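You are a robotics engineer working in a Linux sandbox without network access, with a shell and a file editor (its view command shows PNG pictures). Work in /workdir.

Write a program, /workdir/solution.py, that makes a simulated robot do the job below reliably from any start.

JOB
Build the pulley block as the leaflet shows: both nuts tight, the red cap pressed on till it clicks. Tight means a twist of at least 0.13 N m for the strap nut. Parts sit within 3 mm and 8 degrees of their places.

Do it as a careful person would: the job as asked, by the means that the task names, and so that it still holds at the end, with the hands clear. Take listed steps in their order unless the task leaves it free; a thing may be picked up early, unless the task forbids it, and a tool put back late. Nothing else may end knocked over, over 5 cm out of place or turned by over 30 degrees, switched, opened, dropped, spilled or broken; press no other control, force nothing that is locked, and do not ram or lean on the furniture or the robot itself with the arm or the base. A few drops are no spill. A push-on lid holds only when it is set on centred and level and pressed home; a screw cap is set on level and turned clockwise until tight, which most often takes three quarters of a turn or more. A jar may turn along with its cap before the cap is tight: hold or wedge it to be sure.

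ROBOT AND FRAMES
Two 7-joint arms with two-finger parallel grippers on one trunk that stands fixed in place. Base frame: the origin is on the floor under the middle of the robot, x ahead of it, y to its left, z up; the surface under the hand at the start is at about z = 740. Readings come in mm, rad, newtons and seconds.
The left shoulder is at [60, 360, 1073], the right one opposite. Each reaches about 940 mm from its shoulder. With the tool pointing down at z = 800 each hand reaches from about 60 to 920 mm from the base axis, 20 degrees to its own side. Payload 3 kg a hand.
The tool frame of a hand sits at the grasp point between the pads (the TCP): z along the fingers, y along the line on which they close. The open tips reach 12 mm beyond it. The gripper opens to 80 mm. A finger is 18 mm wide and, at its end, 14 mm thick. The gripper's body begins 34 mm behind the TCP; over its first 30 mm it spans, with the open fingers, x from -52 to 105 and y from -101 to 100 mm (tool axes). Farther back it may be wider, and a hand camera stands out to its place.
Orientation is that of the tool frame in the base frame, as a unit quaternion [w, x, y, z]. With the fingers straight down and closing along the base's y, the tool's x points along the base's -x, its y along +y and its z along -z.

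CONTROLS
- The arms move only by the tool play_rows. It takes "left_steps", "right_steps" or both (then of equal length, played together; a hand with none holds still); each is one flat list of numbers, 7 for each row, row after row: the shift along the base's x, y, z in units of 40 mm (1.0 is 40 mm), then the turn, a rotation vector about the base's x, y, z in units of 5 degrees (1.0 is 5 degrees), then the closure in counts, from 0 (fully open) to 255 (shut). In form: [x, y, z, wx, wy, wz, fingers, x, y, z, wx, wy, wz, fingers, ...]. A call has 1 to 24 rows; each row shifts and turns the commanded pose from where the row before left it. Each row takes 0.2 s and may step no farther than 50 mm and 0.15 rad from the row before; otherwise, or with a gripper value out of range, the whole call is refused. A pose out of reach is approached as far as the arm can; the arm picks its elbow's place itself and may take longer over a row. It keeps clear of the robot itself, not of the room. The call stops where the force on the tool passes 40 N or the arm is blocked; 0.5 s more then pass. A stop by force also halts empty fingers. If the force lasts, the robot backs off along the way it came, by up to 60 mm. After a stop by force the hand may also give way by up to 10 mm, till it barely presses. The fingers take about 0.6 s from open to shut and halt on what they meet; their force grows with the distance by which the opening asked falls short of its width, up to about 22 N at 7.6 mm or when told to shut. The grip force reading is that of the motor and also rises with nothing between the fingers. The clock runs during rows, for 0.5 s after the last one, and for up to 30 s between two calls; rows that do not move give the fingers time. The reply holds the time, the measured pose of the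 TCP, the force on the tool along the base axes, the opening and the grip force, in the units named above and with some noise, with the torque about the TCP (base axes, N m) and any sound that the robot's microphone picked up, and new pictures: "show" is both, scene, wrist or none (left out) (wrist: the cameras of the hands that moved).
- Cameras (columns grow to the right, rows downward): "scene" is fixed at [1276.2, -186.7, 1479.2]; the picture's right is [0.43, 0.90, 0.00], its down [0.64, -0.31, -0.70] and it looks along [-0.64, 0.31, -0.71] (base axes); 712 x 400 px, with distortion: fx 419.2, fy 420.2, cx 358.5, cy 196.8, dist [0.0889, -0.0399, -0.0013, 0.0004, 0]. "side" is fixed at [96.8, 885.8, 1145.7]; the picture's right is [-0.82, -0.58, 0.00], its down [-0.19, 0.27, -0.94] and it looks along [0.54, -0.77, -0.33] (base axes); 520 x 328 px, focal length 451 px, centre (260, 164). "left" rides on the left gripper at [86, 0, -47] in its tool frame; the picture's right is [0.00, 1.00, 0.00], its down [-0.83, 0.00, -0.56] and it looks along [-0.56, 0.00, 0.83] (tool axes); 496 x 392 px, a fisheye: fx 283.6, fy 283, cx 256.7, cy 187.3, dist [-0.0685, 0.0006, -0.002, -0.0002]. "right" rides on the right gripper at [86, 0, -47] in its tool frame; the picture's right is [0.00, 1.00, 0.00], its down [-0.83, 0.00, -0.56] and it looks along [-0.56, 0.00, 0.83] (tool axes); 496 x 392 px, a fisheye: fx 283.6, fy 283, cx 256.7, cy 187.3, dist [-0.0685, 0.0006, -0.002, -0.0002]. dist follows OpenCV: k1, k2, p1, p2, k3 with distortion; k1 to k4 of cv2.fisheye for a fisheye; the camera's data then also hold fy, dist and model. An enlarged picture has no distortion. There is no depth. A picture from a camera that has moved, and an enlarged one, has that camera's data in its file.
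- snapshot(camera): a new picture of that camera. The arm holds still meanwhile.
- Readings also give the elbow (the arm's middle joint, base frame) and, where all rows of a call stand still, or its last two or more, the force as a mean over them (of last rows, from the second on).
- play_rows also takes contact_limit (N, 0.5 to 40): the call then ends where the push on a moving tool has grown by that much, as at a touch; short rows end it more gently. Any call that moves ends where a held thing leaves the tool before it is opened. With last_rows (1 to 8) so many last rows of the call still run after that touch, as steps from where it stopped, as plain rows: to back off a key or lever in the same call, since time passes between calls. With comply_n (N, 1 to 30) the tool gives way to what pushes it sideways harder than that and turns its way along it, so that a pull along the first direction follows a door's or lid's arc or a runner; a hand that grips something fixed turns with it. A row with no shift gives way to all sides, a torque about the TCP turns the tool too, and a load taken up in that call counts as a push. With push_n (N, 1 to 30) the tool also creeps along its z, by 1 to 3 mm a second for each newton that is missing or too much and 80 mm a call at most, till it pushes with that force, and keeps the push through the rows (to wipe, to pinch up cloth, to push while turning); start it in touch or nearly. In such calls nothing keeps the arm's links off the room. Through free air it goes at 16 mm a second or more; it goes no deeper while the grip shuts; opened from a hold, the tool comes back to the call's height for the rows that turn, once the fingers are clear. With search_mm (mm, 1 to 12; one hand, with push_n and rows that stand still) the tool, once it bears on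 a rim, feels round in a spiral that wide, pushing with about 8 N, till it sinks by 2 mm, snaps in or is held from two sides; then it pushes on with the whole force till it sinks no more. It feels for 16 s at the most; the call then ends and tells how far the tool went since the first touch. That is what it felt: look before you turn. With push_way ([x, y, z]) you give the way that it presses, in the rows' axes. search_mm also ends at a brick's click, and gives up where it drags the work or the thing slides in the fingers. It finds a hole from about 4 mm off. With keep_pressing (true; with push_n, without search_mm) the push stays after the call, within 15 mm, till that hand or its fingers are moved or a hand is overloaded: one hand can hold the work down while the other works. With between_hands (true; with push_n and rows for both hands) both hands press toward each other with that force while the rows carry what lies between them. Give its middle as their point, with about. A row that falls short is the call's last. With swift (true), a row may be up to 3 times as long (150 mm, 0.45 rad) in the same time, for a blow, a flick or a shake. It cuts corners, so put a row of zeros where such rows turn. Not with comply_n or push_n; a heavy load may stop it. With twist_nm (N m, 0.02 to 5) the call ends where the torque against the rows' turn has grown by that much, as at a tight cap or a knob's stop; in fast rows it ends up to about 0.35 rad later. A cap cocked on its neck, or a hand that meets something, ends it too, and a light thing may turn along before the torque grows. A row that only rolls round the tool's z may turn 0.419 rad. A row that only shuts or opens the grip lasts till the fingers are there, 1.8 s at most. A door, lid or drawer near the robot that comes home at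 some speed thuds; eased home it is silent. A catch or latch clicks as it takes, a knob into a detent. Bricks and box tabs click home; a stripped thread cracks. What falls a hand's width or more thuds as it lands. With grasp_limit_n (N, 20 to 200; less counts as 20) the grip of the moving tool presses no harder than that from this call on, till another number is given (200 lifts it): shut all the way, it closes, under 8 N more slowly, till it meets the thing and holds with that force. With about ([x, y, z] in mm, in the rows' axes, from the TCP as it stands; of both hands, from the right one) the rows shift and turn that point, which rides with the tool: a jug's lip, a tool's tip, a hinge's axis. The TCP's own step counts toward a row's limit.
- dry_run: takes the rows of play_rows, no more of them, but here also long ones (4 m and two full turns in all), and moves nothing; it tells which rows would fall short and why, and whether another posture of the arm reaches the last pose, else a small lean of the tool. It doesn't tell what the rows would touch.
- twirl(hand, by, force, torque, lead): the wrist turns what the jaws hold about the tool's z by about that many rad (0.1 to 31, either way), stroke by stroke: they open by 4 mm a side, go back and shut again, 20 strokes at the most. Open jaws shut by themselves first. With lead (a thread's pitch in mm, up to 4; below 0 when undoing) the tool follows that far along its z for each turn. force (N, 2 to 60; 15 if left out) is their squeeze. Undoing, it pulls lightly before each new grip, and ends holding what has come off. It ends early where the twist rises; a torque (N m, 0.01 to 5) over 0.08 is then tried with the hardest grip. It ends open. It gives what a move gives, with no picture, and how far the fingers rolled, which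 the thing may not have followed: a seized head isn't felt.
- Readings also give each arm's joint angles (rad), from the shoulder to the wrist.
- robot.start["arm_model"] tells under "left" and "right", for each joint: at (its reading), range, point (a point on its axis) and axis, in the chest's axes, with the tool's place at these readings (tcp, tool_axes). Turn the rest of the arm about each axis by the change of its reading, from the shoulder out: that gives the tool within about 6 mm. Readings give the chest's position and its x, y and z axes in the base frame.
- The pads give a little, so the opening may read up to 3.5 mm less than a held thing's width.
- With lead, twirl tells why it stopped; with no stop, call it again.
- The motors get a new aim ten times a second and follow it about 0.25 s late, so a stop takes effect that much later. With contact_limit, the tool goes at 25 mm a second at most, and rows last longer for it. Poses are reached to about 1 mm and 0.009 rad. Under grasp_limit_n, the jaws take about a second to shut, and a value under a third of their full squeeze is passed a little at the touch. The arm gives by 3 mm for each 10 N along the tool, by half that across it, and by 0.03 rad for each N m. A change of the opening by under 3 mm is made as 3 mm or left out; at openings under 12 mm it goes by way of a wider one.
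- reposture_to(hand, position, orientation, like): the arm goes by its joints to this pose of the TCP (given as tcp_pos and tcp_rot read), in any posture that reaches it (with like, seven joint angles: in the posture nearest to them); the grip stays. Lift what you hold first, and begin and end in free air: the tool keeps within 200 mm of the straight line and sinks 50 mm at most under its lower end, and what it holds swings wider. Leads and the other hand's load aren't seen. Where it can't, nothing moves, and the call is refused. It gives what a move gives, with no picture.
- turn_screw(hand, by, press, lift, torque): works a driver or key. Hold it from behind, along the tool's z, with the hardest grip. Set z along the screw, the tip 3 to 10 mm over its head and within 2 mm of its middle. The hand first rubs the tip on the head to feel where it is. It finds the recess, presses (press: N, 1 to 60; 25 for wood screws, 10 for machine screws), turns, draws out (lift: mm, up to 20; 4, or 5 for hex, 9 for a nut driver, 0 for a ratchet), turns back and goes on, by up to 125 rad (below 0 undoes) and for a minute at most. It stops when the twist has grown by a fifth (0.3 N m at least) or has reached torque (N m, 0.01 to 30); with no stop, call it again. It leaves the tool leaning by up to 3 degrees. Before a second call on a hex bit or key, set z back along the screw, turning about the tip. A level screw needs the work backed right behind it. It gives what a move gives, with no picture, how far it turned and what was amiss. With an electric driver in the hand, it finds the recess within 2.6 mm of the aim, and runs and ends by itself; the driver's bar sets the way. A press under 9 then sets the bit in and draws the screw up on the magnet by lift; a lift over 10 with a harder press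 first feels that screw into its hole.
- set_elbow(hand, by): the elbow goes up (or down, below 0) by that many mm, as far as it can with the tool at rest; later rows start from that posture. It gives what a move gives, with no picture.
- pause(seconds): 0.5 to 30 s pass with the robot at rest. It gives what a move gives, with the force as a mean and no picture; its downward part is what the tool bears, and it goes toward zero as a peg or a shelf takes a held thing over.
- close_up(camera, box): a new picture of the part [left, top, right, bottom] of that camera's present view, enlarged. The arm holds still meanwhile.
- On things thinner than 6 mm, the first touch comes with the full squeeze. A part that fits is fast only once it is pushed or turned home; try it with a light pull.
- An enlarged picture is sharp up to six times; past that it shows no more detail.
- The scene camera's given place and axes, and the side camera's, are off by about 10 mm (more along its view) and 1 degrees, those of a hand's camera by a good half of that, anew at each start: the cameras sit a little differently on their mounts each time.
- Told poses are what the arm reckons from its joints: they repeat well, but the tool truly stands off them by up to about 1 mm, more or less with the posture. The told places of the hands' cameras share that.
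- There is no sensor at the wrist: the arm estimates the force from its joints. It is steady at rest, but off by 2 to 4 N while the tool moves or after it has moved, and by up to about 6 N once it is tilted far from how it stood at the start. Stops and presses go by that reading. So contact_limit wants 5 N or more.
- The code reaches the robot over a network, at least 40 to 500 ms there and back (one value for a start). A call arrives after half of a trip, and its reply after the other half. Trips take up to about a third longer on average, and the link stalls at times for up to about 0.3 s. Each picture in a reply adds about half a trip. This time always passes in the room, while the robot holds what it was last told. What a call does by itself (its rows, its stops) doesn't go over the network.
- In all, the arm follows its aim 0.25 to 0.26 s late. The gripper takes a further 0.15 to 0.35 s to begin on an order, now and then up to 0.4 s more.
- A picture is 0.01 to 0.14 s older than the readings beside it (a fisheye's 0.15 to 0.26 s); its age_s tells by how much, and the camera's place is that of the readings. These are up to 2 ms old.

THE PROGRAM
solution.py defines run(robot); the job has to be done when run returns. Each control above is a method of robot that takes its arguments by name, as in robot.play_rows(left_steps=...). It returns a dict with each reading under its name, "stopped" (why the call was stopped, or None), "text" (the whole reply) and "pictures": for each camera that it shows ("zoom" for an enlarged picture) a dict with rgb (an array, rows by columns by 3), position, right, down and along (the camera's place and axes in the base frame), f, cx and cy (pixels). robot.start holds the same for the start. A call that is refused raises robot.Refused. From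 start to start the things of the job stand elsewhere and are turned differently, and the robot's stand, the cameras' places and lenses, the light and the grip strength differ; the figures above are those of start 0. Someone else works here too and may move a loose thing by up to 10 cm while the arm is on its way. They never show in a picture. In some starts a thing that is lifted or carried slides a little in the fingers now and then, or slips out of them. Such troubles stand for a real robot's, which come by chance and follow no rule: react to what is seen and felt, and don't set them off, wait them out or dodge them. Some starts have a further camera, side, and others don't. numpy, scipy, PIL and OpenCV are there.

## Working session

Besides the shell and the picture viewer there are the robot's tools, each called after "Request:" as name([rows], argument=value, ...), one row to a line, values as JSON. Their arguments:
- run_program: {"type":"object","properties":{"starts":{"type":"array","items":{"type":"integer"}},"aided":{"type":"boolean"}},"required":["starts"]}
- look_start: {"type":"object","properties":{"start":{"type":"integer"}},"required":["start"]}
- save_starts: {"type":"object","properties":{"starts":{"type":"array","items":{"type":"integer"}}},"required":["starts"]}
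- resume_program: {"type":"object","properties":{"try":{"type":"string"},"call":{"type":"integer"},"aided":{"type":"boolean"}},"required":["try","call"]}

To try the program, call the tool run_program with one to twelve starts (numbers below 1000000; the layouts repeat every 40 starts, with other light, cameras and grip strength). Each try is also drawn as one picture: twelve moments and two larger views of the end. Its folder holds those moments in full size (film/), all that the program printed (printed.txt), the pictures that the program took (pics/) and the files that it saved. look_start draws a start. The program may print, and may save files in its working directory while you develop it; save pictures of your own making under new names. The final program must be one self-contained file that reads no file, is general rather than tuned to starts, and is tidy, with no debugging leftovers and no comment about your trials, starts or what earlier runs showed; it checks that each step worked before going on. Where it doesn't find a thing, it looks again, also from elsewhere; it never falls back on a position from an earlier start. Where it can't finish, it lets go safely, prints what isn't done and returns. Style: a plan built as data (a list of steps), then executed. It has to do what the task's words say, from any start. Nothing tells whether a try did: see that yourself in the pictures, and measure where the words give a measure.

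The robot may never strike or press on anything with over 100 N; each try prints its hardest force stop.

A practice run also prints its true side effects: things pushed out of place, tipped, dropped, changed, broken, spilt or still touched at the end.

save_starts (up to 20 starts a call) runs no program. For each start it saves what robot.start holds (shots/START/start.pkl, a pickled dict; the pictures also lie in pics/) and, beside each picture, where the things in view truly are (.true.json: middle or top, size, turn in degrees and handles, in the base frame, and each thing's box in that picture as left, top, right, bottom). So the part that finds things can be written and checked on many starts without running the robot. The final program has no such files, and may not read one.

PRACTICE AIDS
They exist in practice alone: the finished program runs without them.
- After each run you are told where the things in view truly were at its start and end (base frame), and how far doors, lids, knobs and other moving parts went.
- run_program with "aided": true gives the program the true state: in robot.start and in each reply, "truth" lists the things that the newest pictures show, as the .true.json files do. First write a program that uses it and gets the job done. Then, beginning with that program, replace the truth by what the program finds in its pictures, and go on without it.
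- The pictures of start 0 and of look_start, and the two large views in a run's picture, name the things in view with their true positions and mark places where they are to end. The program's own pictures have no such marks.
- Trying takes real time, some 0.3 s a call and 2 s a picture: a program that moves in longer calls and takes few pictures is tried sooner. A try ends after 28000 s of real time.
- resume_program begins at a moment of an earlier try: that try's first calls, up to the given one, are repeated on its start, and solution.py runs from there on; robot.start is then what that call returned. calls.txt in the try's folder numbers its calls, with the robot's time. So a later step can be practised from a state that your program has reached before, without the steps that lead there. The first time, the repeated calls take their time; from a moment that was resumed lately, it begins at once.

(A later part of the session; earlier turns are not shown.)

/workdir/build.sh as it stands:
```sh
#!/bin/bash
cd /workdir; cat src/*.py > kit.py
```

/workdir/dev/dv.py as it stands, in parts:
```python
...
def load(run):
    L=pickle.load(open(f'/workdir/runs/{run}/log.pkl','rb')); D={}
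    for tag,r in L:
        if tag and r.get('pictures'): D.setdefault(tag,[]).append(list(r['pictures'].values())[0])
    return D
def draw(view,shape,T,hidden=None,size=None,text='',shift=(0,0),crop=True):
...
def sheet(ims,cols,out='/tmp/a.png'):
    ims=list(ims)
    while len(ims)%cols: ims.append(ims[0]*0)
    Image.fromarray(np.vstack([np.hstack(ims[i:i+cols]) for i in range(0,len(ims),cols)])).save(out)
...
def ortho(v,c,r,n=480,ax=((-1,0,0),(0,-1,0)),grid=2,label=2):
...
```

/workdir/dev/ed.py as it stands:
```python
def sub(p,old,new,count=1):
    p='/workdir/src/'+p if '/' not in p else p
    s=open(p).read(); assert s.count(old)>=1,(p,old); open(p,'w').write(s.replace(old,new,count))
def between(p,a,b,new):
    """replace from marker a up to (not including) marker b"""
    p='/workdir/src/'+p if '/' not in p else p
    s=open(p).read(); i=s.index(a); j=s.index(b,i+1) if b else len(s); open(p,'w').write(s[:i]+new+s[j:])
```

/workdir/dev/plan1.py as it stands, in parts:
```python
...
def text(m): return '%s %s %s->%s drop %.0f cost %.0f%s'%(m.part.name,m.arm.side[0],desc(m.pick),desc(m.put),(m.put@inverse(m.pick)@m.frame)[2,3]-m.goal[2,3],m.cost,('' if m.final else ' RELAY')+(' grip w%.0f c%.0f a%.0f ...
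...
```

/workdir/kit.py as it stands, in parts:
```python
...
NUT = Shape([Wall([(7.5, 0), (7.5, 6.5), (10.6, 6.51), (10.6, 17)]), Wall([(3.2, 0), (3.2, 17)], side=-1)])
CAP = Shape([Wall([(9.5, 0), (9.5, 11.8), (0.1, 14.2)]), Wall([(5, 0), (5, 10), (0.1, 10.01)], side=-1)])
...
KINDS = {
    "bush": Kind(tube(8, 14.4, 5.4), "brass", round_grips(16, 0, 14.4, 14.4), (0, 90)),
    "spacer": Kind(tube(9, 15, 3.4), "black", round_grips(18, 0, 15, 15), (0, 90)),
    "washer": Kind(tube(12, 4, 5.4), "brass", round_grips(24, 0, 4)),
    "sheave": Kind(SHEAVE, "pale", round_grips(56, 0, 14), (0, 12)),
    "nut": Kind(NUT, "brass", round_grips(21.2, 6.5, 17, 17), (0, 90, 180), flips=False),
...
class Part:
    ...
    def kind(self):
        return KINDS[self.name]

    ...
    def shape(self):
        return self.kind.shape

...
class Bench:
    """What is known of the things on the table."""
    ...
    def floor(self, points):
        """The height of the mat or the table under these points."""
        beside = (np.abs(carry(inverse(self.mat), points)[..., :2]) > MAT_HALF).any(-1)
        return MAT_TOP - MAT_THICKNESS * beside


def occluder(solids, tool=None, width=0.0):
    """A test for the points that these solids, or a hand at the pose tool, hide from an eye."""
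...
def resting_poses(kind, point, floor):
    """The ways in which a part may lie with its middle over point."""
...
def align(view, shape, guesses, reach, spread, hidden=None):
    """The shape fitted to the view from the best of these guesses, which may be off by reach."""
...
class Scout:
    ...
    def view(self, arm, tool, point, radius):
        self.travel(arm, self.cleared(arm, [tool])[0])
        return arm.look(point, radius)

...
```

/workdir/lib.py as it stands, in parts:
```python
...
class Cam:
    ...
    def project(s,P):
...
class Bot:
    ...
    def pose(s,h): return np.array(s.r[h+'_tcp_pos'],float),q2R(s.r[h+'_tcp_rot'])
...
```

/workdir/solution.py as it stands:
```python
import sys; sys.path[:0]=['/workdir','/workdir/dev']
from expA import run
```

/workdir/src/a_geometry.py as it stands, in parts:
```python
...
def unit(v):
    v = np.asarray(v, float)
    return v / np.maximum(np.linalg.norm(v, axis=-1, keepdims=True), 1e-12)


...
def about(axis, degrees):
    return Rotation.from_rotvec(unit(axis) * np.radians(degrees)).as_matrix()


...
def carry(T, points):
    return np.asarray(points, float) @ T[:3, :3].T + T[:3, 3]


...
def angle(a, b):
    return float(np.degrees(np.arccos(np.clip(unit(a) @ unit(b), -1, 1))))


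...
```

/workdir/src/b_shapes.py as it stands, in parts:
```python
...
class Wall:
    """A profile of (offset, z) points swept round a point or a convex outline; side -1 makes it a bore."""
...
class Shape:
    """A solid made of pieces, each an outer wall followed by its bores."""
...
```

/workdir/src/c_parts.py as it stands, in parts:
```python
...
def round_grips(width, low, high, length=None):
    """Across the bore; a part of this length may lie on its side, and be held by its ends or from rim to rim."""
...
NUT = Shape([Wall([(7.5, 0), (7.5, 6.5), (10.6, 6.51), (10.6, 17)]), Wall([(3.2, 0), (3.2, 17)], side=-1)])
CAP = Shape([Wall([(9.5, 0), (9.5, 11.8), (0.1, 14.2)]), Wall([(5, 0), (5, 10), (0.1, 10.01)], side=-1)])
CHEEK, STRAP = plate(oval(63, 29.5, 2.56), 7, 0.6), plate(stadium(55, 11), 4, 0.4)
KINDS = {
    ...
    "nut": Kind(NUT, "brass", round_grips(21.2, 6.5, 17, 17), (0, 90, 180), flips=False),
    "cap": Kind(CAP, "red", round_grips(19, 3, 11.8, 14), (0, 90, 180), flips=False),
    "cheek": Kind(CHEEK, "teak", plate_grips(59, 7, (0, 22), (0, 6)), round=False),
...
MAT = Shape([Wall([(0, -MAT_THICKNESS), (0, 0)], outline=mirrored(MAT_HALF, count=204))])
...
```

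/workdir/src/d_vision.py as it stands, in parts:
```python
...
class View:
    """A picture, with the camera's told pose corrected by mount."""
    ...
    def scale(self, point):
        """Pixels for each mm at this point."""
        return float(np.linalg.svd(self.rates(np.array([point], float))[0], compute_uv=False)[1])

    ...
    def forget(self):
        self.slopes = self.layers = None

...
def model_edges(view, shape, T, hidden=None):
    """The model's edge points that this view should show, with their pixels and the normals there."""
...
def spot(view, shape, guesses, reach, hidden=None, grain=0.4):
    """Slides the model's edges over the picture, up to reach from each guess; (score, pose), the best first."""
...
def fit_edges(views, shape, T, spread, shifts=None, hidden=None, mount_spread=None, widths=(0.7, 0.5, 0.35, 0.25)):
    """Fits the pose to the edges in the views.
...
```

Request:
run_program(starts=[41,46,48,44,52,71,42,45])

```text
start 41: the program ran to its end; ended at 151 s after 82 calls; force stops 0; side effects: none; picture: runs/024_start41/film.png
truly, at the start (base frame, mm): bronze bush middle [512.0, 60.0, 756.0], turned -79.0 degrees; white sheave middle [645.0, 222.0, 756.0], turned 72.0 degrees; black spacer middle [774.0, 201.0, 756.0], turned -30.0 degrees; black spacer middle [730.0, 260.0, 756.0], turned 28.0 degrees; teak cheek middle [560.0, -318.0, 760.0], turned -90.0 degrees; bronze bush middle [614.0, 122.0, 756.0], turned 26.0 degrees; white sheave middle [683.0, 370.0, 747.0], turned 74.0 degrees; small becket eye middle [818.0, -171.0, 755.0], turned 115.0 degrees; large head eye middle [569.0, -165.0, 755.0], turned 107.0 degrees; teak cheek middle [665.0, -318.0, 760.0], turned -90.0 degrees; bronze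 bush middle [526.0, 118.0, 756.0], turned -89.0 degrees; white sheave middle [529.0, 350.0, 747.0], turned 180.0 degrees; black spacer middle [751.0, 323.0, 747.0], turned 93.0 degrees; black spacer middle [526.0, 248.0, 756.0], turned 150.0 degrees; teak cheek middle [770.0, -318.0, 760.0], turned -90.0 degrees; steel strap middle [775.0, -50.0, 759.0], turned -90.0 degrees
truly, at the end (base frame, mm): bronze bush middle [512.0, 60.0, 756.0], turned -79.0 degrees; white sheave middle [645.0, 222.0, 756.0], turned 72.0 degrees; black spacer middle [774.0, 201.0, 756.0], turned -30.0 degrees; black spacer middle [730.0, 260.0, 756.0], turned 28.0 degrees; teak cheek middle [560.0, -318.0, 760.0], turned -90.0 degrees; bronze bush middle [614.0, 122.0, 756.0], turned 26.0 degrees; white sheave middle [683.0, 370.0, 747.0], turned 74.0 degrees; small becket eye middle [818.0, -171.0, 755.0], turned 115.0 degrees; large head eye middle [569.0, -165.0, 755.0], turned 107.0 degrees; teak cheek middle [665.0, -318.0, 760.0], turned -90.0 degrees; bronze bush middle [526.0, 118.0, 756.0], turned -89.0 degrees; white sheave middle [529.0, 350.0, 747.0], turned 180.0 degrees; black spacer middle [751.0, 323.0, 747.0], turned 93.0 degrees; black spacer middle [526.0, 248.0, 756.0], turned 150.0 degrees; teak cheek middle [770.0, -318.0, 760.0], turned -90.0 degrees; steel strap middle [775.0, -50.0, 759.0], turned -90.0 degrees
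[('cap', 841, 26, 749, 90), ('nut', 762, -222, 757, 0), ('nut', 631, -220, 757, 0)] {}

start 46: the program ran to its end; ended at 218 s after 114 calls; force stops 0; side effects: none; picture: runs/024_start46/film.png
truly, at the start (base frame, mm): bronze bush middle [559.0, 56.0, 756.0], turned 172.0 degrees; white sheave middle [761.0, 314.0, 756.0], turned -66.0 degrees; black spacer middle [786.0, 384.0, 756.0], turned 53.0 degrees; black spacer middle [850.0, 238.0, 756.0], turned -174.0 degrees; teak cheek middle [610.0, -218.0, 760.0], turned -90.0 degrees; bronze bush middle [541.0, 268.0, 747.0], turned -90.0 degrees; white sheave middle [724.0, 403.0, 755.0], turned -108.0 degrees; small becket eye middle [614.0, -53.0, 755.0], turned -99.0 degrees; large head eye middle [624.0, 34.0, 755.0], turned 124.0 degrees; teak cheek middle [715.0, -218.0, 760.0], turned -90.0 degrees; bronze bush middle [866.0, 273.0, 756.0], turned 31.0 degrees; white sheave middle [684.0, 296.0, 756.0], turned -90.0 degrees; black spacer middle [598.0, 448.0, 747.0], turned 96.0 degrees; black spacer middle [745.0, 238.0, 756.0], turned -124.0 degrees; teak cheek middle [820.0, -218.0, 760.0], turned -90.0 degrees; steel strap middle [825.0, 50.0, 759.0], turned -90.0 degrees
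truly, at the end (base frame, mm): bronze bush middle [559.0, 56.0, 756.0], turned 172.0 degrees; white sheave middle [761.0, 314.0, 756.0], turned -66.0 degrees; black spacer middle [786.0, 384.0, 756.0], turned 53.0 degrees; black spacer middle [850.0, 238.0, 756.0], turned -174.0 degrees; teak cheek middle [610.0, -218.0, 760.0], turned -90.0 degrees; bronze bush middle [541.0, 268.0, 747.0], turned -90.0 degrees; white sheave middle [724.0, 403.0, 755.0], turned -108.0 degrees; small becket eye middle [614.0, -53.0, 755.0], turned -99.0 degrees; large head eye middle [624.0, 34.0, 755.0], turned 124.0 degrees; teak cheek middle [715.0, -218.0, 760.0], turned -90.0 degrees; bronze bush middle [866.0, 273.0, 756.0], turned 31.0 degrees; white sheave middle [684.0, 296.0, 756.0], turned -89.0 degrees; black spacer middle [598.0, 448.0, 747.0], turned 96.0 degrees; black spacer middle [745.0, 238.0, 756.0], turned -124.0 degrees; teak cheek middle [820.0, -218.0, 760.0], turned -90.0 degrees; steel strap middle [825.0, 50.0, 759.0], turned -90.0 degrees
[('nut', 864, 39, 757, 0), ('nut', 909, -245, 748, 0), ('cap', 480, 590, 740, 90)] {}

start 48: the program ran to its end; ended at 188 s after 97 calls; force stops 0; side effects: none; picture: runs/024_start48/film.png
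truly, at the start (base frame, mm): bronze bush middle [480.0, 139.0, 756.0], turned -122.0 degrees; white sheave middle [544.0, 322.0, 756.0], turned 148.0 degrees; black spacer middle [633.0, 315.0, 756.0], turned -29.0 degrees; black spacer middle [494.0, 260.0, 756.0], turned 90.0 degrees; teak cheek middle [510.0, -218.0, 760.0], turned -90.0 degrees; bronze bush middle [472.0, -18.0, 756.0], turned 168.0 degrees; white sheave middle [469.0, 460.0, 747.0], turned 19.0 degrees; small becket eye middle [487.0, 40.0, 755.0], turned 28.0 degrees; large head eye middle [657.0, -53.0, 755.0], turned -164.0 degrees; teak cheek middle [615.0, -218.0, 760.0], turned -90.0 degrees; bronze bush middle [548.0, 166.0, 756.0], turned -123.0 degrees; white sheave middle [672.0, 426.0, 752.0], turned -63.0 degrees; black spacer middle [612.0, 234.0, 756.0], turned -173.0 degrees; black spacer middle [752.0, 448.0, 747.0], turned -79.0 degrees; teak cheek middle [720.0, -218.0, 760.0], turned -90.0 degrees; steel strap middle [725.0, 50.0, 759.0], turned -90.0 degrees
truly, at the end (base frame, mm): bronze bush middle [480.0, 139.0, 756.0], turned -122.0 degrees; white sheave middle [544.0, 322.0, 756.0], turned 148.0 degrees; black spacer middle [633.0, 315.0, 756.0], turned -29.0 degrees; black spacer middle [494.0, 260.0, 756.0], turned 90.0 degrees; teak cheek middle [510.0, -218.0, 760.0], turned -90.0 degrees; bronze bush middle [472.0, -18.0, 756.0], turned 168.0 degrees; white sheave middle [469.0, 460.0, 747.0], turned 19.0 degrees; small becket eye middle [487.0, 40.0, 755.0], turned 28.0 degrees; large head eye middle [657.0, -53.0, 755.0], turned -164.0 degrees; teak cheek middle [615.0, -218.0, 760.0], turned -90.0 degrees; bronze bush middle [548.0, 166.0, 756.0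], turned -123.0 degrees; white sheave middle [672.0, 426.0, 752.0], turned -63.0 degrees; black spacer middle [612.0, 234.0, 756.0], turned -173.0 degrees; black spacer middle [752.0, 448.0, 747.0], turned -79.0 degrees; teak cheek middle [720.0, -218.0, 760.0], turned -90.0 degrees; steel strap middle [725.0, 50.0, 759.0], turned -90.0 degrees
[('cap', 792, -116, 749, 90), ('nut', 815, -212, 748, 0), ('nut', 740, -86, 757, 0)] {}

start 44: the program ran to its end; ended at 178 s after 95 calls; force stops 0; side effects: none; picture: runs/024_start44/film.png
truly, at the start (base frame, mm): bronze bush middle [579.0, 67.0, 756.0], turned 155.0 degrees; white sheave middle [578.0, 287.0, 756.0], turned -113.0 degrees; black spacer middle [780.0, 238.0, 756.0], turned -110.0 degrees; black spacer middle [697.0, 349.0, 756.0], turned 1.0 degrees; teak cheek middle [610.0, -268.0, 760.0], turned -90.0 degrees; bronze bush middle [651.0, 178.0, 756.0], turned -25.0 degrees; white sheave middle [671.0, 240.0, 756.0], turned -62.0 degrees; small becket eye middle [633.0, 44.0, 755.0], turned -136.0 degrees; large head eye middle [705.0, -162.0, 755.0], turned -172.0 degrees; teak cheek middle [715.0, -268.0, 760.0], turned -90.0 degrees; bronze bush middle [750.0, 149.0, 756.0], turned 151.0 degrees; white sheave middle [848.0, 368.0, 752.0], turned -135.0 degrees; black spacer middle [819.0, 262.0, 756.0], turned 90.0 degrees; black spacer middle [647.0, 412.0, 747.0], turned 130.0 degrees; teak cheek middle [820.0, -268.0, 760.0], turned -90.0 degrees; steel strap middle [825.0, 0.0, 759.0], turned -90.0 degrees
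truly, at the end (base frame, mm): bronze bush middle [579.0, 67.0, 756.0], turned 155.0 degrees; white sheave middle [578.0, 287.0, 756.0], turned -113.0 degrees; black spacer middle [780.0, 238.0, 756.0], turned -110.0 degrees; black spacer middle [697.0, 349.0, 756.0], turned 1.0 degrees; teak cheek middle [610.0, -268.0, 760.0], turned -90.0 degrees; bronze bush middle [651.0, 178.0, 756.0], turned -25.0 degrees; white sheave middle [671.0, 240.0, 756.0], turned -62.0 degrees; small becket eye middle [633.0, 44.0, 755.0], turned -136.0 degrees; large head eye middle [705.0, -162.0, 755.0], turned -172.0 degrees; teak cheek middle [715.0, -268.0, 760.0], turned -90.0 degrees; bronze bush middle [750.0, 149.0, 756.0], turned 151.0 degrees; white sheave middle [848.0, 368.0, 752.0], turned -135.0 degrees; black spacer middle [819.0, 262.0, 756.0], turned 90.0 degrees; black spacer middle [647.0, 412.0, 747.0], turned 130.0 degrees; teak cheek middle [820.0, -268.0, 760.0], turned -90.0 degrees; steel strap middle [825.0, 0.0, 759.0], turned -90.0 degrees
[('nut', 888, -112, 750, 90), ('cap', 656, -75, 756, 0), ('nut', 611, -28, 757, 0)] {}

start 52: the program ran to its end; ended at 184 s after 87 calls; force stops 0; side effects: none; picture: runs/024_start52/film.png
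truly, at the start (base frame, mm): bronze bush middle [737.0, 184.0, 756.0], turned 76.0 degrees; white sheave middle [647.0, 339.0, 756.0], turned -5.0 degrees; black spacer middle [711.0, 464.0, 747.0], turned -47.0 degrees; black spacer middle [583.0, 321.0, 756.0], turned -135.0 degrees; teak cheek middle [610.0, -218.0, 760.0], turned -90.0 degrees; bronze bush middle [638.0, 179.0, 756.0], turned 35.0 degrees; white sheave middle [741.0, 313.0, 756.0], turned -134.0 degrees; small becket eye middle [579.0, -20.0, 755.0], turned -150.0 degrees; large head eye middle [623.0, -93.0, 756.0], turned 6.0 degrees; teak cheek middle [715.0, -218.0, 760.0], turned -90.0 degrees; bronze bush middle [690.0, 143.0, 756.0], turned -2.0 degrees; white sheave middle [825.0, 409.0, 754.0], turned -47.0 degrees; black spacer middle [591.0, 280.0, 756.0], turned 172.0 degrees; black spacer middle [817.0, 337.0, 756.0], turned -116.0 degrees; teak cheek middle [820.0, -218.0, 760.0], turned -90.0 degrees; steel strap middle [825.0, 50.0, 759.0], turned -90.0 degrees
truly, at the end (base frame, mm): bronze bush middle [737.0, 184.0, 756.0], turned 76.0 degrees; white sheave middle [647.0, 339.0, 756.0], turned -5.0 degrees; black spacer middle [711.0, 464.0, 747.0], turned -47.0 degrees; black spacer middle [583.0, 321.0, 756.0], turned -135.0 degrees; teak cheek middle [610.0, -218.0, 760.0], turned -90.0 degrees; bronze bush middle [638.0, 179.0, 756.0], turned 35.0 degrees; white sheave middle [741.0, 313.0, 756.0], turned -134.0 degrees; small becket eye middle [579.0, -20.0, 755.0], turned -150.0 degrees; large head eye middle [623.0, -93.0, 756.0], turned 6.0 degrees; teak cheek middle [715.0, -218.0, 760.0], turned -90.0 degrees; bronze bush middle [690.0, 143.0, 756.0],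 turned -2.0 degrees; white sheave middle [825.0, 409.0, 754.0], turned -47.0 degrees; black spacer middle [591.0, 280.0, 756.0], turned 172.0 degrees; black spacer middle [817.0, 337.0, 756.0], turned -116.0 degrees; teak cheek middle [820.0, -218.0, 760.0], turned -90.0 degrees; steel strap middle [825.0, 50.0, 759.0], turned -90.0 degrees
[('nut', 887, 64, 750, 90), ('cap', 917, -216, 747, 0), ('nut', 849, -33, 758, 0)] {}

start 71: the program ran to its end; ended at 187 s after 98 calls; force stops 0; side effects: none; picture: runs/024_start71/film.png
truly, at the start (base frame, mm): bronze bush middle [712.0, 195.0, 756.0], turned 59.0 degrees; white sheave middle [521.0, 373.0, 756.0], turned -118.0 degrees; black spacer middle [628.0, 392.0, 756.0], turned 120.0 degrees; black spacer middle [674.0, 282.0, 756.0], turned 72.0 degrees; teak cheek middle [560.0, -218.0, 760.0], turned -90.0 degrees; bronze bush middle [506.0, 221.0, 756.0], turned -15.0 degrees; white sheave middle [665.0, 340.0, 756.0], turned -90.0 degrees; small becket eye middle [578.0, -3.0, 755.0], turned -162.0 degrees; large head eye middle [725.0, -68.0, 755.0], turned 88.0 degrees; teak cheek middle [665.0, -218.0, 760.0], turned -90.0 degrees; bronze bush middle [510.0, 80.0, 756.0], turned -70.0 degrees; white sheave middle [747.0, 360.0, 756.0], turned -67.0 degrees; black spacer middle [587.0, 236.0, 756.0], turned 33.0 degrees; black spacer middle [580.0, 467.0, 747.0], turned -176.0 degrees; teak cheek middle [770.0, -218.0, 760.0], turned -90.0 degrees; steel strap middle [775.0, 50.0, 759.0], turned -90.0 degrees
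truly, at the end (base frame, mm): bronze bush middle [712.0, 195.0, 756.0], turned 59.0 degrees; white sheave middle [521.0, 373.0, 756.0], turned -118.0 degrees; black spacer middle [628.0, 392.0, 756.0], turned 120.0 degrees; black spacer middle [674.0, 282.0, 756.0], turned 72.0 degrees; teak cheek middle [560.0, -218.0, 760.0], turned -90.0 degrees; bronze bush middle [506.0, 221.0, 756.0], turned -15.0 degrees; white sheave middle [665.0, 340.0, 756.0], turned -90.0 degrees; small becket eye middle [578.0, -3.0, 755.0], turned -162.0 degrees; large head eye middle [725.0, -68.0, 755.0], turned 88.0 degrees; teak cheek middle [665.0, -218.0, 760.0], turned -90.0 degrees; bronze bush middle [510.0, 80.0, 756.0], turned -70.0 degrees; white sheave middle [747.0, 360.0, 756.0], turned -67.0 degrees; black spacer middle [587.0, 236.0, 756.0], turned 33.0 degrees; black spacer middle [580.0, 467.0, 747.0], turned -176.0 degrees; teak cheek middle [770.0, -218.0, 760.0], turned -90.0 degrees; steel strap middle [775.0, 50.0, 759.0], turned -90.0 degrees
[('nut', 838, -239, 751, 90), ('nut', 873, -237, 748, 0), ('cap', 802, -54, 756, 0)] {}

start 42: the program ran to its end; ended at 182 s after 96 calls; force stops 0; side effects: none; picture: runs/024_start42/film.png
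truly, at the start (base frame, mm): bronze bush middle [473.0, 42.0, 756.0], turned -54.0 degrees; white sheave middle [667.0, 394.0, 747.0], turned -36.0 degrees; black spacer middle [555.0, 300.0, 756.0], turned 98.0 degrees; black spacer middle [512.0, 311.0, 756.0], turned -88.0 degrees; teak cheek middle [510.0, -268.0, 760.0], turned -90.0 degrees; bronze bush middle [763.0, 168.0, 756.0], turned -93.0 degrees; white sheave middle [596.0, 228.0, 756.0], turned 84.0 degrees; small becket eye middle [492.0, -10.0, 755.0], turned -145.0 degrees; large head eye middle [493.0, -80.0, 755.0], turned 21.0 degrees; teak cheek middle [615.0, -268.0, 760.0], turned -90.0 degrees; bronze bush middle [466.0, 110.0, 756.0], turned 127.0 degrees; white sheave middle [733.0, 260.0, 756.0], turned 82.0 degrees; black spacer middle [502.0, 235.0, 756.0], turned -92.0 degrees; black spacer middle [671.0, 294.0, 756.0], turned -128.0 degrees; teak cheek middle [720.0, -268.0, 760.0], turned -90.0 degrees; steel strap middle [725.0, 0.0, 759.0], turned -90.0 degrees
truly, at the end (base frame, mm): bronze bush middle [473.0, 42.0, 756.0], turned -54.0 degrees; white sheave middle [667.0, 394.0, 747.0], turned -36.0 degrees; black spacer middle [555.0, 300.0, 756.0], turned 98.0 degrees; black spacer middle [512.0, 311.0, 756.0], turned -88.0 degrees; teak cheek middle [510.0, -268.0, 760.0], turned -90.0 degrees; bronze bush middle [763.0, 168.0, 756.0], turned -93.0 degrees; white sheave middle [596.0, 228.0, 756.0], turned 84.0 degrees; small becket eye middle [492.0, -10.0, 755.0], turned -145.0 degrees; large head eye middle [493.0, -80.0, 755.0], turned 21.0 degrees; teak cheek middle [615.0, -268.0, 760.0], turned -90.0 degrees; bronze bush middle [466.0, 110.0, 756.0], turned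 127.0 degrees; white sheave middle [733.0, 260.0, 756.0], turned 82.0 degrees; black spacer middle [502.0, 235.0, 756.0], turned -92.0 degrees; black spacer middle [671.0, 294.0, 756.0], turned -128.0 degrees; teak cheek middle [720.0, -268.0, 760.0], turned -90.0 degrees; steel strap middle [725.0, 0.0, 759.0], turned -90.0 degrees
[('nut', 785, 27, 748, 12), ('nut', 820, -290, 748, 0), ('cap', 675, -23, 756, 0)] {}

start 45: the program ran to its end; ended at 177 s after 99 calls; force stops 0; side effects: none; picture: runs/024_start45/film.png
truly, at the start (base frame, mm): bronze bush middle [407.0, 88.0, 756.0], turned -105.0 degrees; white sheave middle [440.0, 424.0, 756.0], turned -84.0 degrees; black spacer middle [685.0, 299.0, 756.0], turned 33.0 degrees; black spacer middle [690.0, 498.0, 747.0], turned -176.0 degrees; teak cheek middle [460.0, -168.0, 760.0], turned -90.0 degrees; bronze bush middle [418.0, 28.0, 756.0], turned -46.0 degrees; white sheave middle [587.0, 292.0, 756.0], turned 29.0 degrees; small becket eye middle [431.0, 136.0, 755.0], turned -180.0 degrees; large head eye middle [484.0, 57.0, 755.0], turned 27.0 degrees; teak cheek middle [565.0, -168.0, 760.0], turned -90.0 degrees; bronze bush middle [440.0, 196.0, 756.0], turned -69.0 degrees; white sheave middle [665.0, 390.0, 756.0], turned -90.0 degrees; black spacer middle [559.0, 447.0, 756.0], turned -98.0 degrees; black spacer middle [592.0, 411.0, 756.0], turned -76.0 degrees; teak cheek middle [670.0, -168.0, 760.0], turned -90.0 degrees; steel strap middle [675.0, 100.0, 759.0], turned -90.0 degrees
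truly, at the end (base frame, mm): bronze bush middle [407.0, 88.0, 756.0], turned -105.0 degrees; white sheave middle [440.0, 424.0, 756.0], turned -84.0 degrees; black spacer middle [685.0, 299.0, 756.0], turned 33.0 degrees; black spacer middle [690.0, 498.0, 747.0], turned -176.0 degrees; teak cheek middle [460.0, -168.0, 760.0], turned -90.0 degrees; bronze bush middle [418.0, 28.0, 756.0], turned -46.0 degrees; white sheave middle [587.0, 292.0, 756.0], turned 29.0 degrees; small becket eye middle [431.0, 136.0, 755.0], turned -180.0 degrees; large head eye middle [484.0, 57.0, 755.0], turned 27.0 degrees; teak cheek middle [565.0, -168.0, 760.0], turned -90.0 degrees; bronze bush middle [440.0, 196.0, 756.0], turned -69.0 degrees; white sheave middle [665.0, 390.0, 756.0], turned -90.0 degrees; black spacer middle [559.0, 447.0, 756.0], turned -98.0 degrees; black spacer middle [592.0, 411.0, 756.0], turned -76.0 degrees; teak cheek middle [670.0, -168.0, 760.0], turned -90.0 degrees; steel strap middle [675.0, 100.0, 759.0], turned -90.0 degrees
[('nut', 739, -147, 748, 0), ('nut', 618, 115, 757, 0), ('cap', 537, -53, 756, 0)] {}
```

```bash
cd /workdir && ls runs/024_start41 runs/024_start41/film | head -40; du -sh runs/024_start41; df -h /workdir | tail -1
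```

```text
runs/024_start41:
calls.txt
film
film.png
fits.pkl
pics
printed.txt
solution.py
trace.txt
views.pkl

runs/024_start41/film:
00_0s.png
01_14s.png
02_20s.png
03_33s.png
04_44s.png
05_57s.png
06_62s.png
07_76s.png
08_87s.png
09_128s.png
10_138s.png
11_151s.png
27M	runs/024_start41
/dev/vda        252G  2.4G   79G   3% /
```

View /workdir/runs/024_start41/film.png

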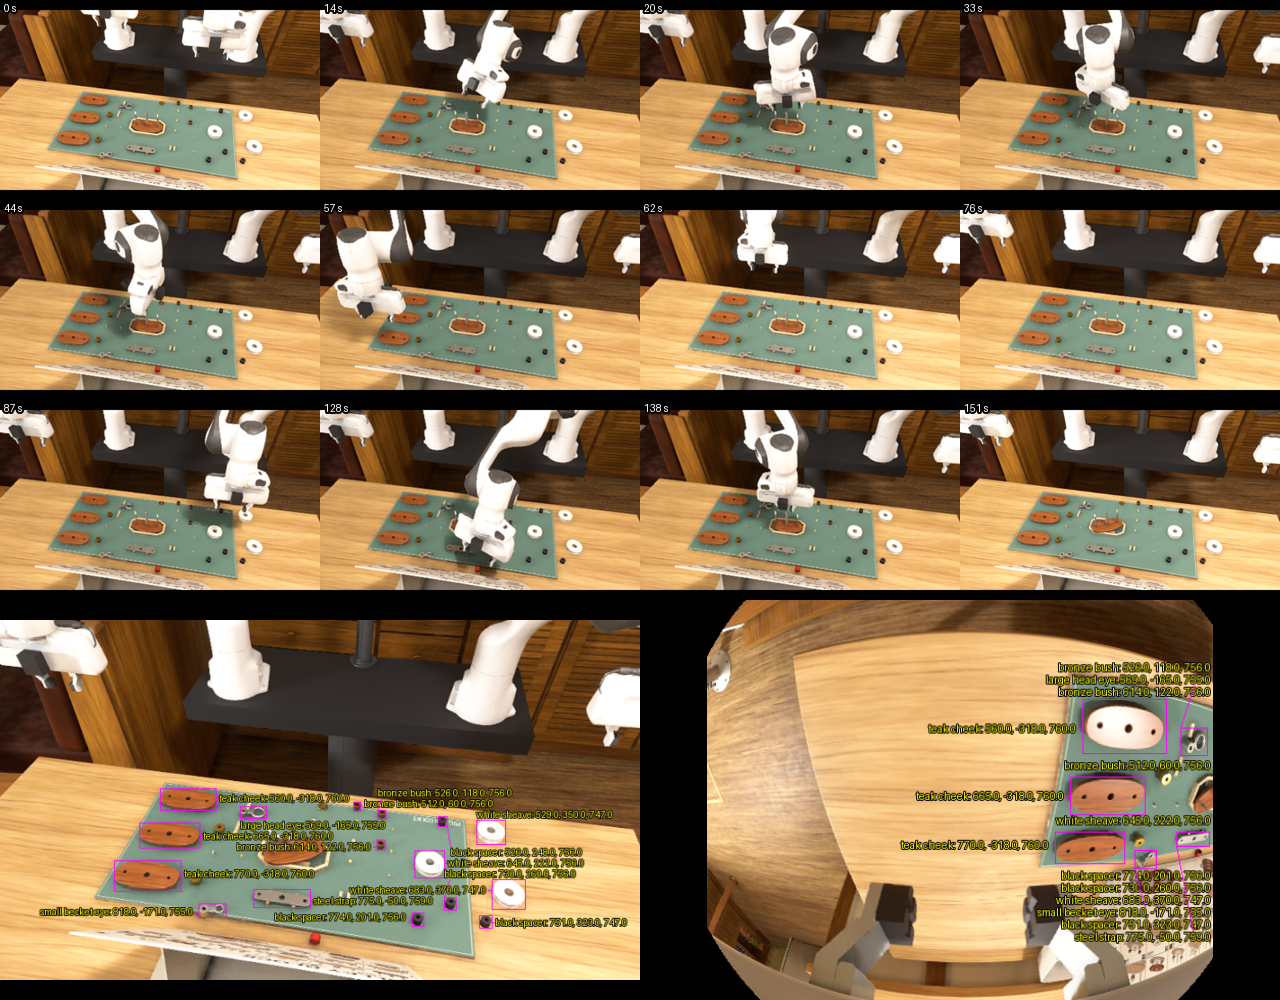

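```bash
cd /workdir && stat -c '%y %n' runs/024_start41/solution.py runs/024_start4*/film.png | cut -c12-19,36- ; cat >> dev/dv.py <<'EOF'
def unpickle(path):
    out=[]; f=open(path,'rb')
    while True:
        try: out.append(pickle.load(f))
        except EOFError: return out
def mkview(d,rgb=None):
    v=View.__new__(View); v.__dict__=dict(d); v.rgb=cv2.imdecode(d['png'],1) if rgb is None else rgb; v.forget(); return v
def saved(run): return [(r[0],mkview(r[1]),*r[2:]) for r in unpickle(f'/workdir/runs/{run}/views.pkl')]
def crop(view,point,r,size=200,text=''):
    c=view.project(point); R=r*view.scale(point); k=size/2/R; o=c-R
    im=cv2.warpAffine(view.rgb,np.array([[k,0,-o[0]*k],[0,k,-o[1]*k]]),(size,size),flags=cv2.INTER_CUBIC); im=np.ascontiguousarray(im[::-1,::-1])
    for i,t in enumerate(text.split('\n')): cv2.putText(im,t,(3,14+15*i),0,0.45,(255,255,0),1,cv2.LINE_AA)
    return im
EOF
cat > /tmp/t.py <<'EOF'
from dv import *
ims=[]
for s in (41,46,48,44,52,71,42,45):
    for k,r in enumerate(saved(f'024_start{s}')):
        if r[0]!='tile': ims.append(crop(r[1],carry(r[2],KINDS[r[0]].shape.middle),17,160,f'{s} {k}'))
sheet(ims,10)
EOF
./py /tmp/t.py
```

```text
14:56:11 runs/024_start41/solution.py
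00:00:00 runs/024_start41/film.png
00:00:00 runs/024_start42/film.png
00:00:00 runs/024_start44/film.png
00:00:00 runs/024_start45/film.png
00:00:00 runs/024_start46/film.png
00:00:00 runs/024_start48/film.png
```

View /tmp/a.png

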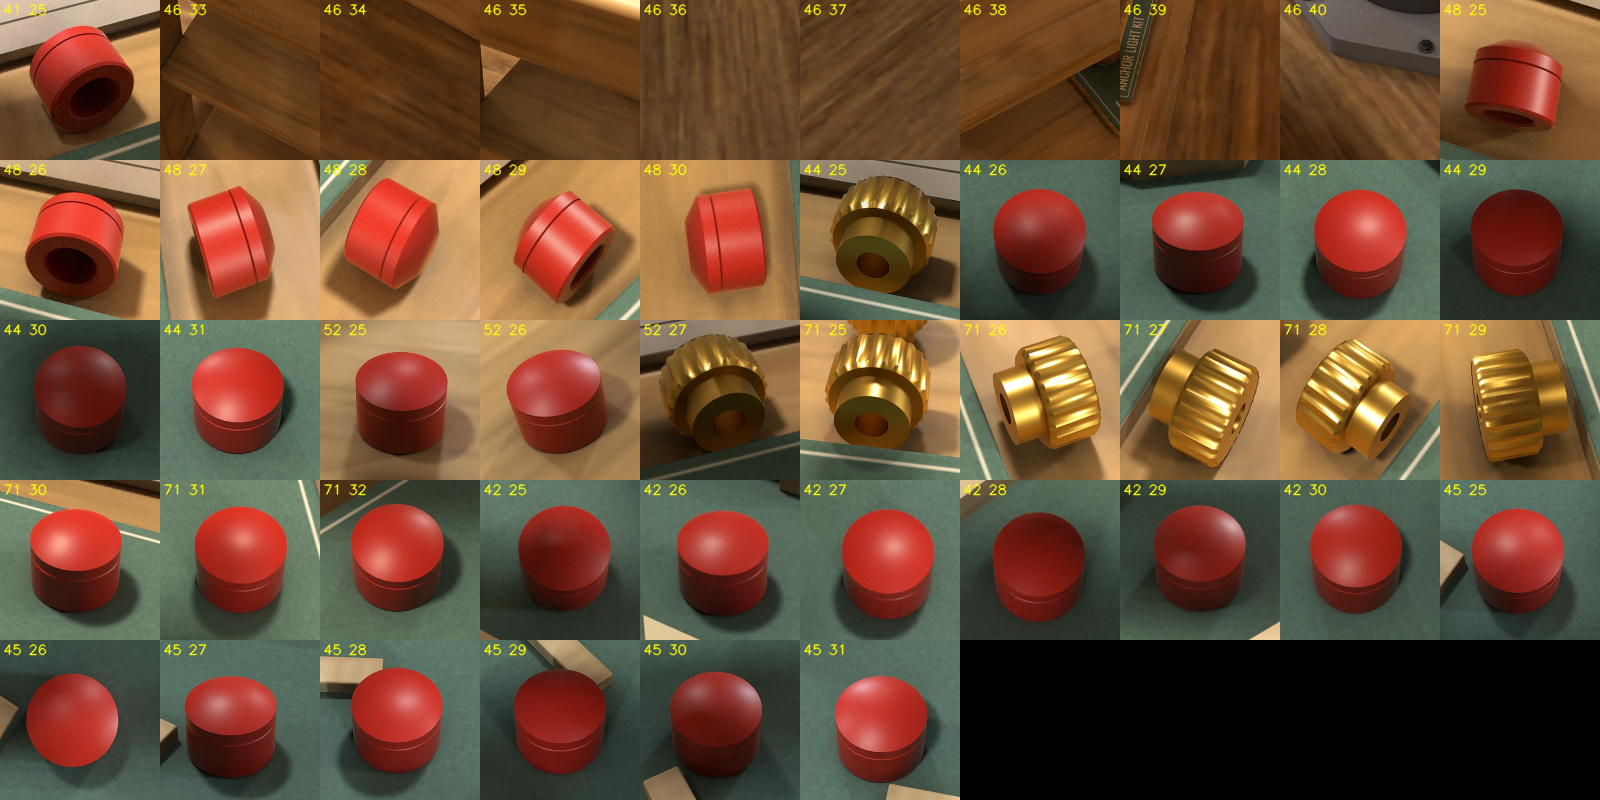

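```bash
cd /workdir && cat > /tmp/t.py <<'EOF'
from dv import *
R=saved('024_start48'); ims=[]
V=[R[k][1] for k in range(25,31)]; T=R[25][2]
print(T)
best=None
for T0 in (T,T@pose((0,0,14.2),about((1,0,0),180))):
    sh=[spot(v,CAP,[T0],5)[0][2] for v in V]
    f=fit_edges(V,CAP,T0,[2,2,2,5,5,5],sh,widths=(1.5,1,1,.7,.5,.35)); print(f.support)
    if best is None or f.support>best.support: best=f
T=best.pose
for v in V[2:]+V[:1]:
    z=T[:3,2]; s=unit(np.cross(z,v.eye-T[:3,3])); print(angle(z,v.eye-T[:3,3]))
    ims.append(ortho(v,carry(T,(0,0,7)),12,520,(-z,s),1,2))
ims.append(ortho(V[1],T[:3,3],12,520,(T[:3,0],T[:3,1]),1,2))
sheet(ims,3)
EOF
./py /tmp/t.py
```

```text
[[   0.     -0.11    0.99  785.08]
 [   0.      0.99    0.11 -116.49]
 [  -1.      0.      0.    749.5 ]
 [   0.      0.      0.      1.  ]]
0.5699632632713258
0.5620135151937534
92.51276527144749
74.88087979280057
100.06996034941803
83.13610399923257
102.23929951552505
```

View /tmp/a.png

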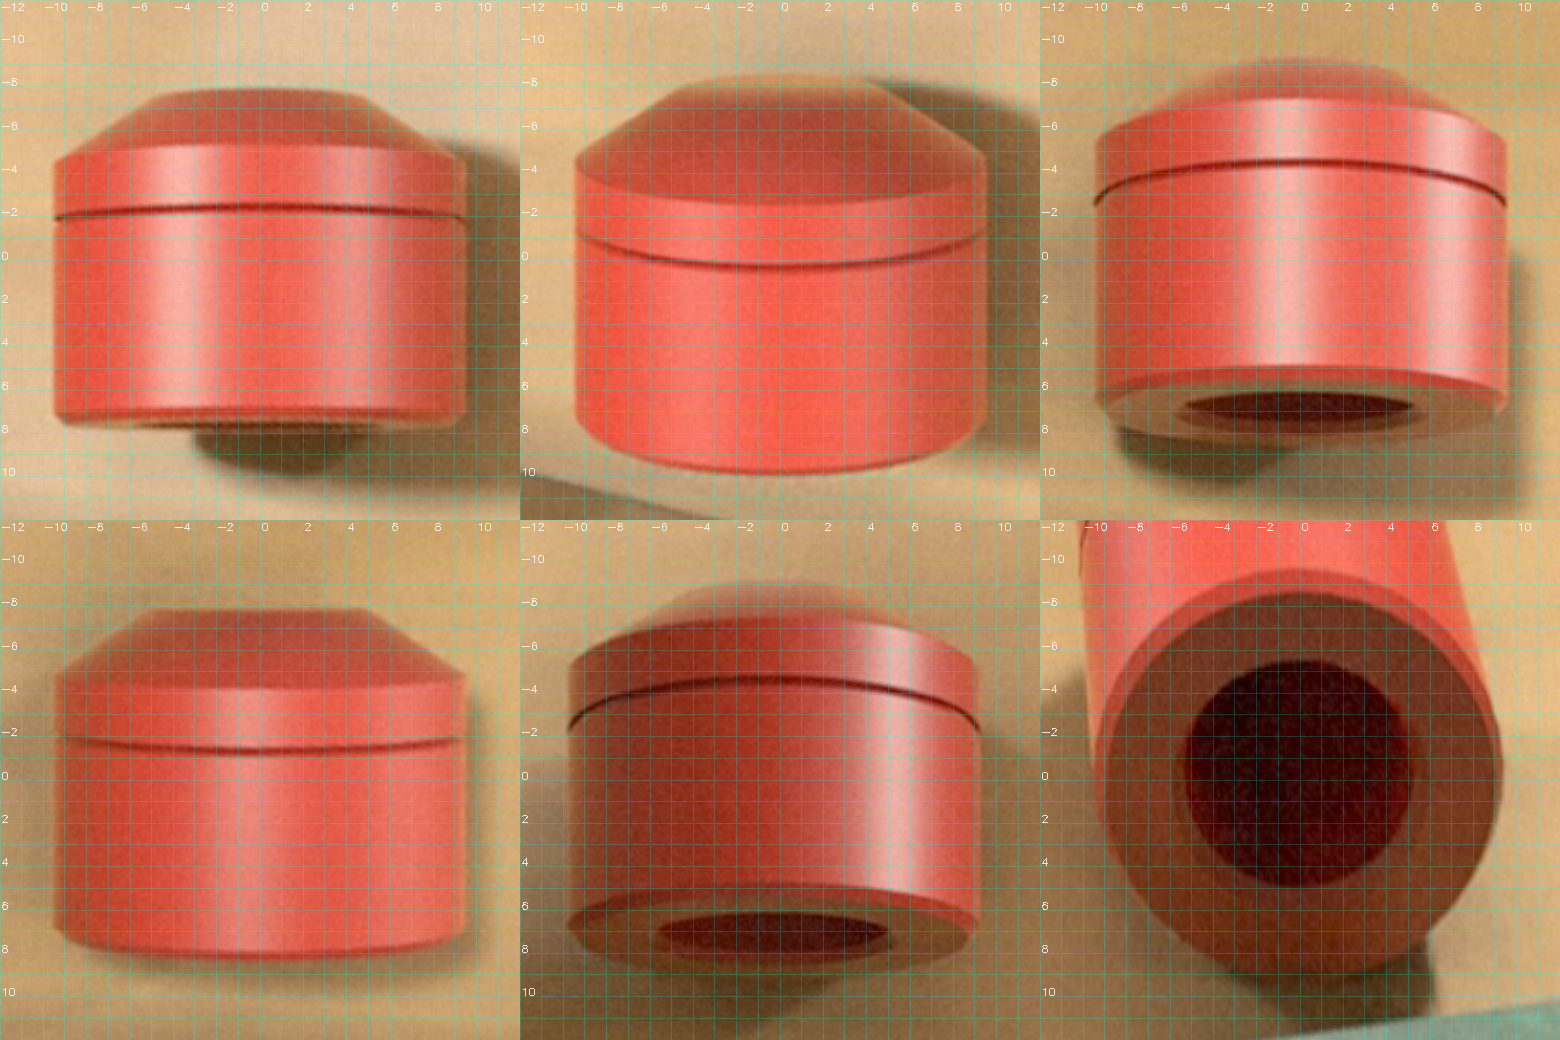

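```bash
cd /workdir && cat > /tmp/e.py <<'EOF'
from ed import *
between('c_parts.py','CAP = Shape(','CHEEK, STRAP','''CAP = Shape([Wall([(8.9, 0), (9.5, 0.6), (9.5, 8.9), (9.4, 9.2), (9.5, 9.5), (9.5, 12), (5.3, 14.8), (4.6, 15)]),
             Wall([(5.3, 0), (5.3, 10), (0.1, 10.01)], side=-1)])
''')
sub('c_parts.py','round_grips(19, 3, 11.8, 14)','round_grips(19, 3, 12, 15)')
EOF
./py /tmp/e.py; ./build.sh; cat > /tmp/t.py <<'EOF'
from dv import *
ims=[]
for s in (41,48,44,52,71,42,45):
    for k,r in enumerate(saved(f'024_start{s}')):
        if r[0]=='tile' or (k%3 and r[2][2,2]>.9): continue
        name,v,T,mat=r; kind=KINDS[name]; b=Bench(mat); p=Part(name,T); hid=occluder([(MAT,mat)]) if b.floor(p.middle)<749 else None
        poses=resting_poses(kind,p.middle,float(b.floor(p.middle))); out=[]
        sight=unit(v.eye-p.middle)
        groups={}
        for P in poses: groups.setdefault((round(P[2,2]),bool(P[:3,2]@T[:3,2]>0) if abs(P[2,2])<.5 else 0),[]).append(P)
        for g,ps in groups.items():
            f=align(v,kind.shape,ps,8,[2,2,2.5,3,3,5],hid); n=len(model_edges(v,kind.shape,f.pose,hid)[0]); out.append((g,f.support,n))
        print(s,k,name,round(p.tilt),' '.join('%s %.2f n%d e%.0f |'%(g,x,n,(x-.35)*n) for g,x,n in out))
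EOF
./py /tmp/t.py
```

```text
41 25 cap 90 (1, 0) 0.23 n92 e-11 | (0, True) 0.60 n157 e39 | (0, False) 0.62 n94 e25 | (-1, 0) 0.18 n160 e-27 |
48 25 cap 90 (1, 0) 0.26 n102 e-10 | (0, True) 0.62 n166 e45 | (0, False) 0.46 n110 e12 | (-1, 0) 0.18 n227 e-39 |
48 26 cap 90 (1, 0) 0.34 n92 e-1 | (0, True) 0.67 n162 e52 | (0, False) 0.46 n91 e10 | (-1, 0) 0.32 n161 e-5 |
48 27 cap 90 (1, 0) 0.28 n105 e-7 | (0, True) 0.75 n164 e66 | (0, False) 0.42 n113 e8 | (-1, 0) 0.19 n225 e-36 |
48 28 cap 90 (1, 0) 0.33 n102 e-2 | (0, True) 0.77 n112 e48 | (0, False) 0.34 n166 e-2 | (-1, 0) 0.17 n223 e-41 |
48 29 cap 90 (1, 0) 0.27 n103 e-8 | (0, True) 0.71 n166 e60 | (0, False) 0.55 n112 e22 | (-1, 0) 0.19 n228 e-38 |
48 30 cap 90 (1, 0) 0.24 n102 e-12 | (0, True) 0.72 n112 e42 | (0, False) 0.44 n128 e11 | (-1, 0) 0.17 n227 e-41 |
44 25 nut 90 (1, 0) 0.25 n111 e-11 | (0, True) 0.56 n156 e32 | (0, False) 0.39 n110 e4 | (-1, 0) 0.24 n157 e-17 |
44 27 cap 0 (1, 0) 0.82 n91 e43 | (0, True) 0.36 n92 e1 | (-1, 0) 0.48 n161 e21 |
44 30 cap 0 (1, 0) 0.77 n93 e39 | (0, True) 0.28 n162 e-11 | (-1, 0) 0.32 n223 e-7 |
52 27 nut 90 (1, 0) 0.22 n123 e-16 | (0, True) 0.48 n160 e21 | (0, False) 0.28 n120 e-9 | (-1, 0) 0.21 n155 e-21 |
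71 25 nut 90 (1, 0) 0.25 n120 e-11 | (0, True) 0.49 n156 e23 | (0, False) 0.34 n132 e-2 | (-1, 0) 0.25 n161 e-16 |
71 26 nut 90 (1, 0) 0.25 n110 e-11 | (0, True) 0.62 n161 e43 | (0, False) 0.42 n130 e9 | (-1, 0) 0.19 n160 e-26 |
71 27 nut 90 (1, 0) 0.27 n110 e-9 | (0, True) 0.53 n132 e24 | (0, False) 0.32 n126 e-4 | (-1, 0) 0.22 n168 e-22 |
71 28 nut 90 (1, 0) 0.22 n107 e-14 | (0, True) 0.58 n161 e37 | (0, False) 0.27 n132 e-10 | (-1, 0) 0.21 n162 e-22 |
71 29 nut 90 (1, 0) 0.26 n117 e-10 | (0, True) 0.56 n130 e27 | (0, False) 0.47 n160 e20 | (-1, 0) 0.23 n161 e-20 |
71 30 cap 0 (1, 0) 0.82 n92 e43 | (0, True) 0.36 n92 e1 | (-1, 0) 0.47 n161 e19 |
42 27 cap 0 (1, 0) 0.75 n96 e38 | (0, True) 0.29 n109 e-7 | (-1, 0) 0.32 n222 e-6 |
42 30 cap 0 (1, 0) 0.79 n95 e42 | (0, True) 0.29 n158 e-10 | (-1, 0) 0.34 n221 e-2 |
45 27 cap 0 (1, 0) 0.80 n91 e41 | (0, True) 0.39 n91 e3 | (-1, 0) 0.48 n161 e20 |
45 30 cap 0 (1, 0) 0.74 n93 e37 | (0, True) 0.31 n104 e-4 | (-1, 0) 0.32 n217 e-6 |
```

```bash
cd /workdir && cat > /tmp/t.py <<'EOF'
from dv import *
R=saved('024_start71'); ims=[]
V=[R[k][1] for k in range(25,30)]; T=R[25][2]
sh=[spot(v,NUT,[T],5)[0][2] for v in V]
f=fit_edges(V,NUT,T,[2,2,2,5,5,5],sh,widths=(1.5,1,1,.7,.5,.35)); print(f.support)
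T=f.pose
for v in V[1:]:
    z=T[:3,2]; s=unit(np.cross(z,v.eye-T[:3,3])); print(angle(z,v.eye-T[:3,3]))
    ims.append(ortho(v,carry(T,(0,0,8)),12,500,(-z,s),1,2))
ims.append(ortho(V[0],T[:3,3],12,500,(T[:3,0],T[:3,1]),1,2))
ims.append(draw(V[0],NUT,align(V[0],NUT,[T],4,[2,2,2,3,3,3]).pose,size=500))
sheet(ims,3)
EOF
./py /tmp/t.py
```

```text
0.4941657358670203
99.34768799462492
75.71987312046184
103.26842847798424
79.16369866323816
```

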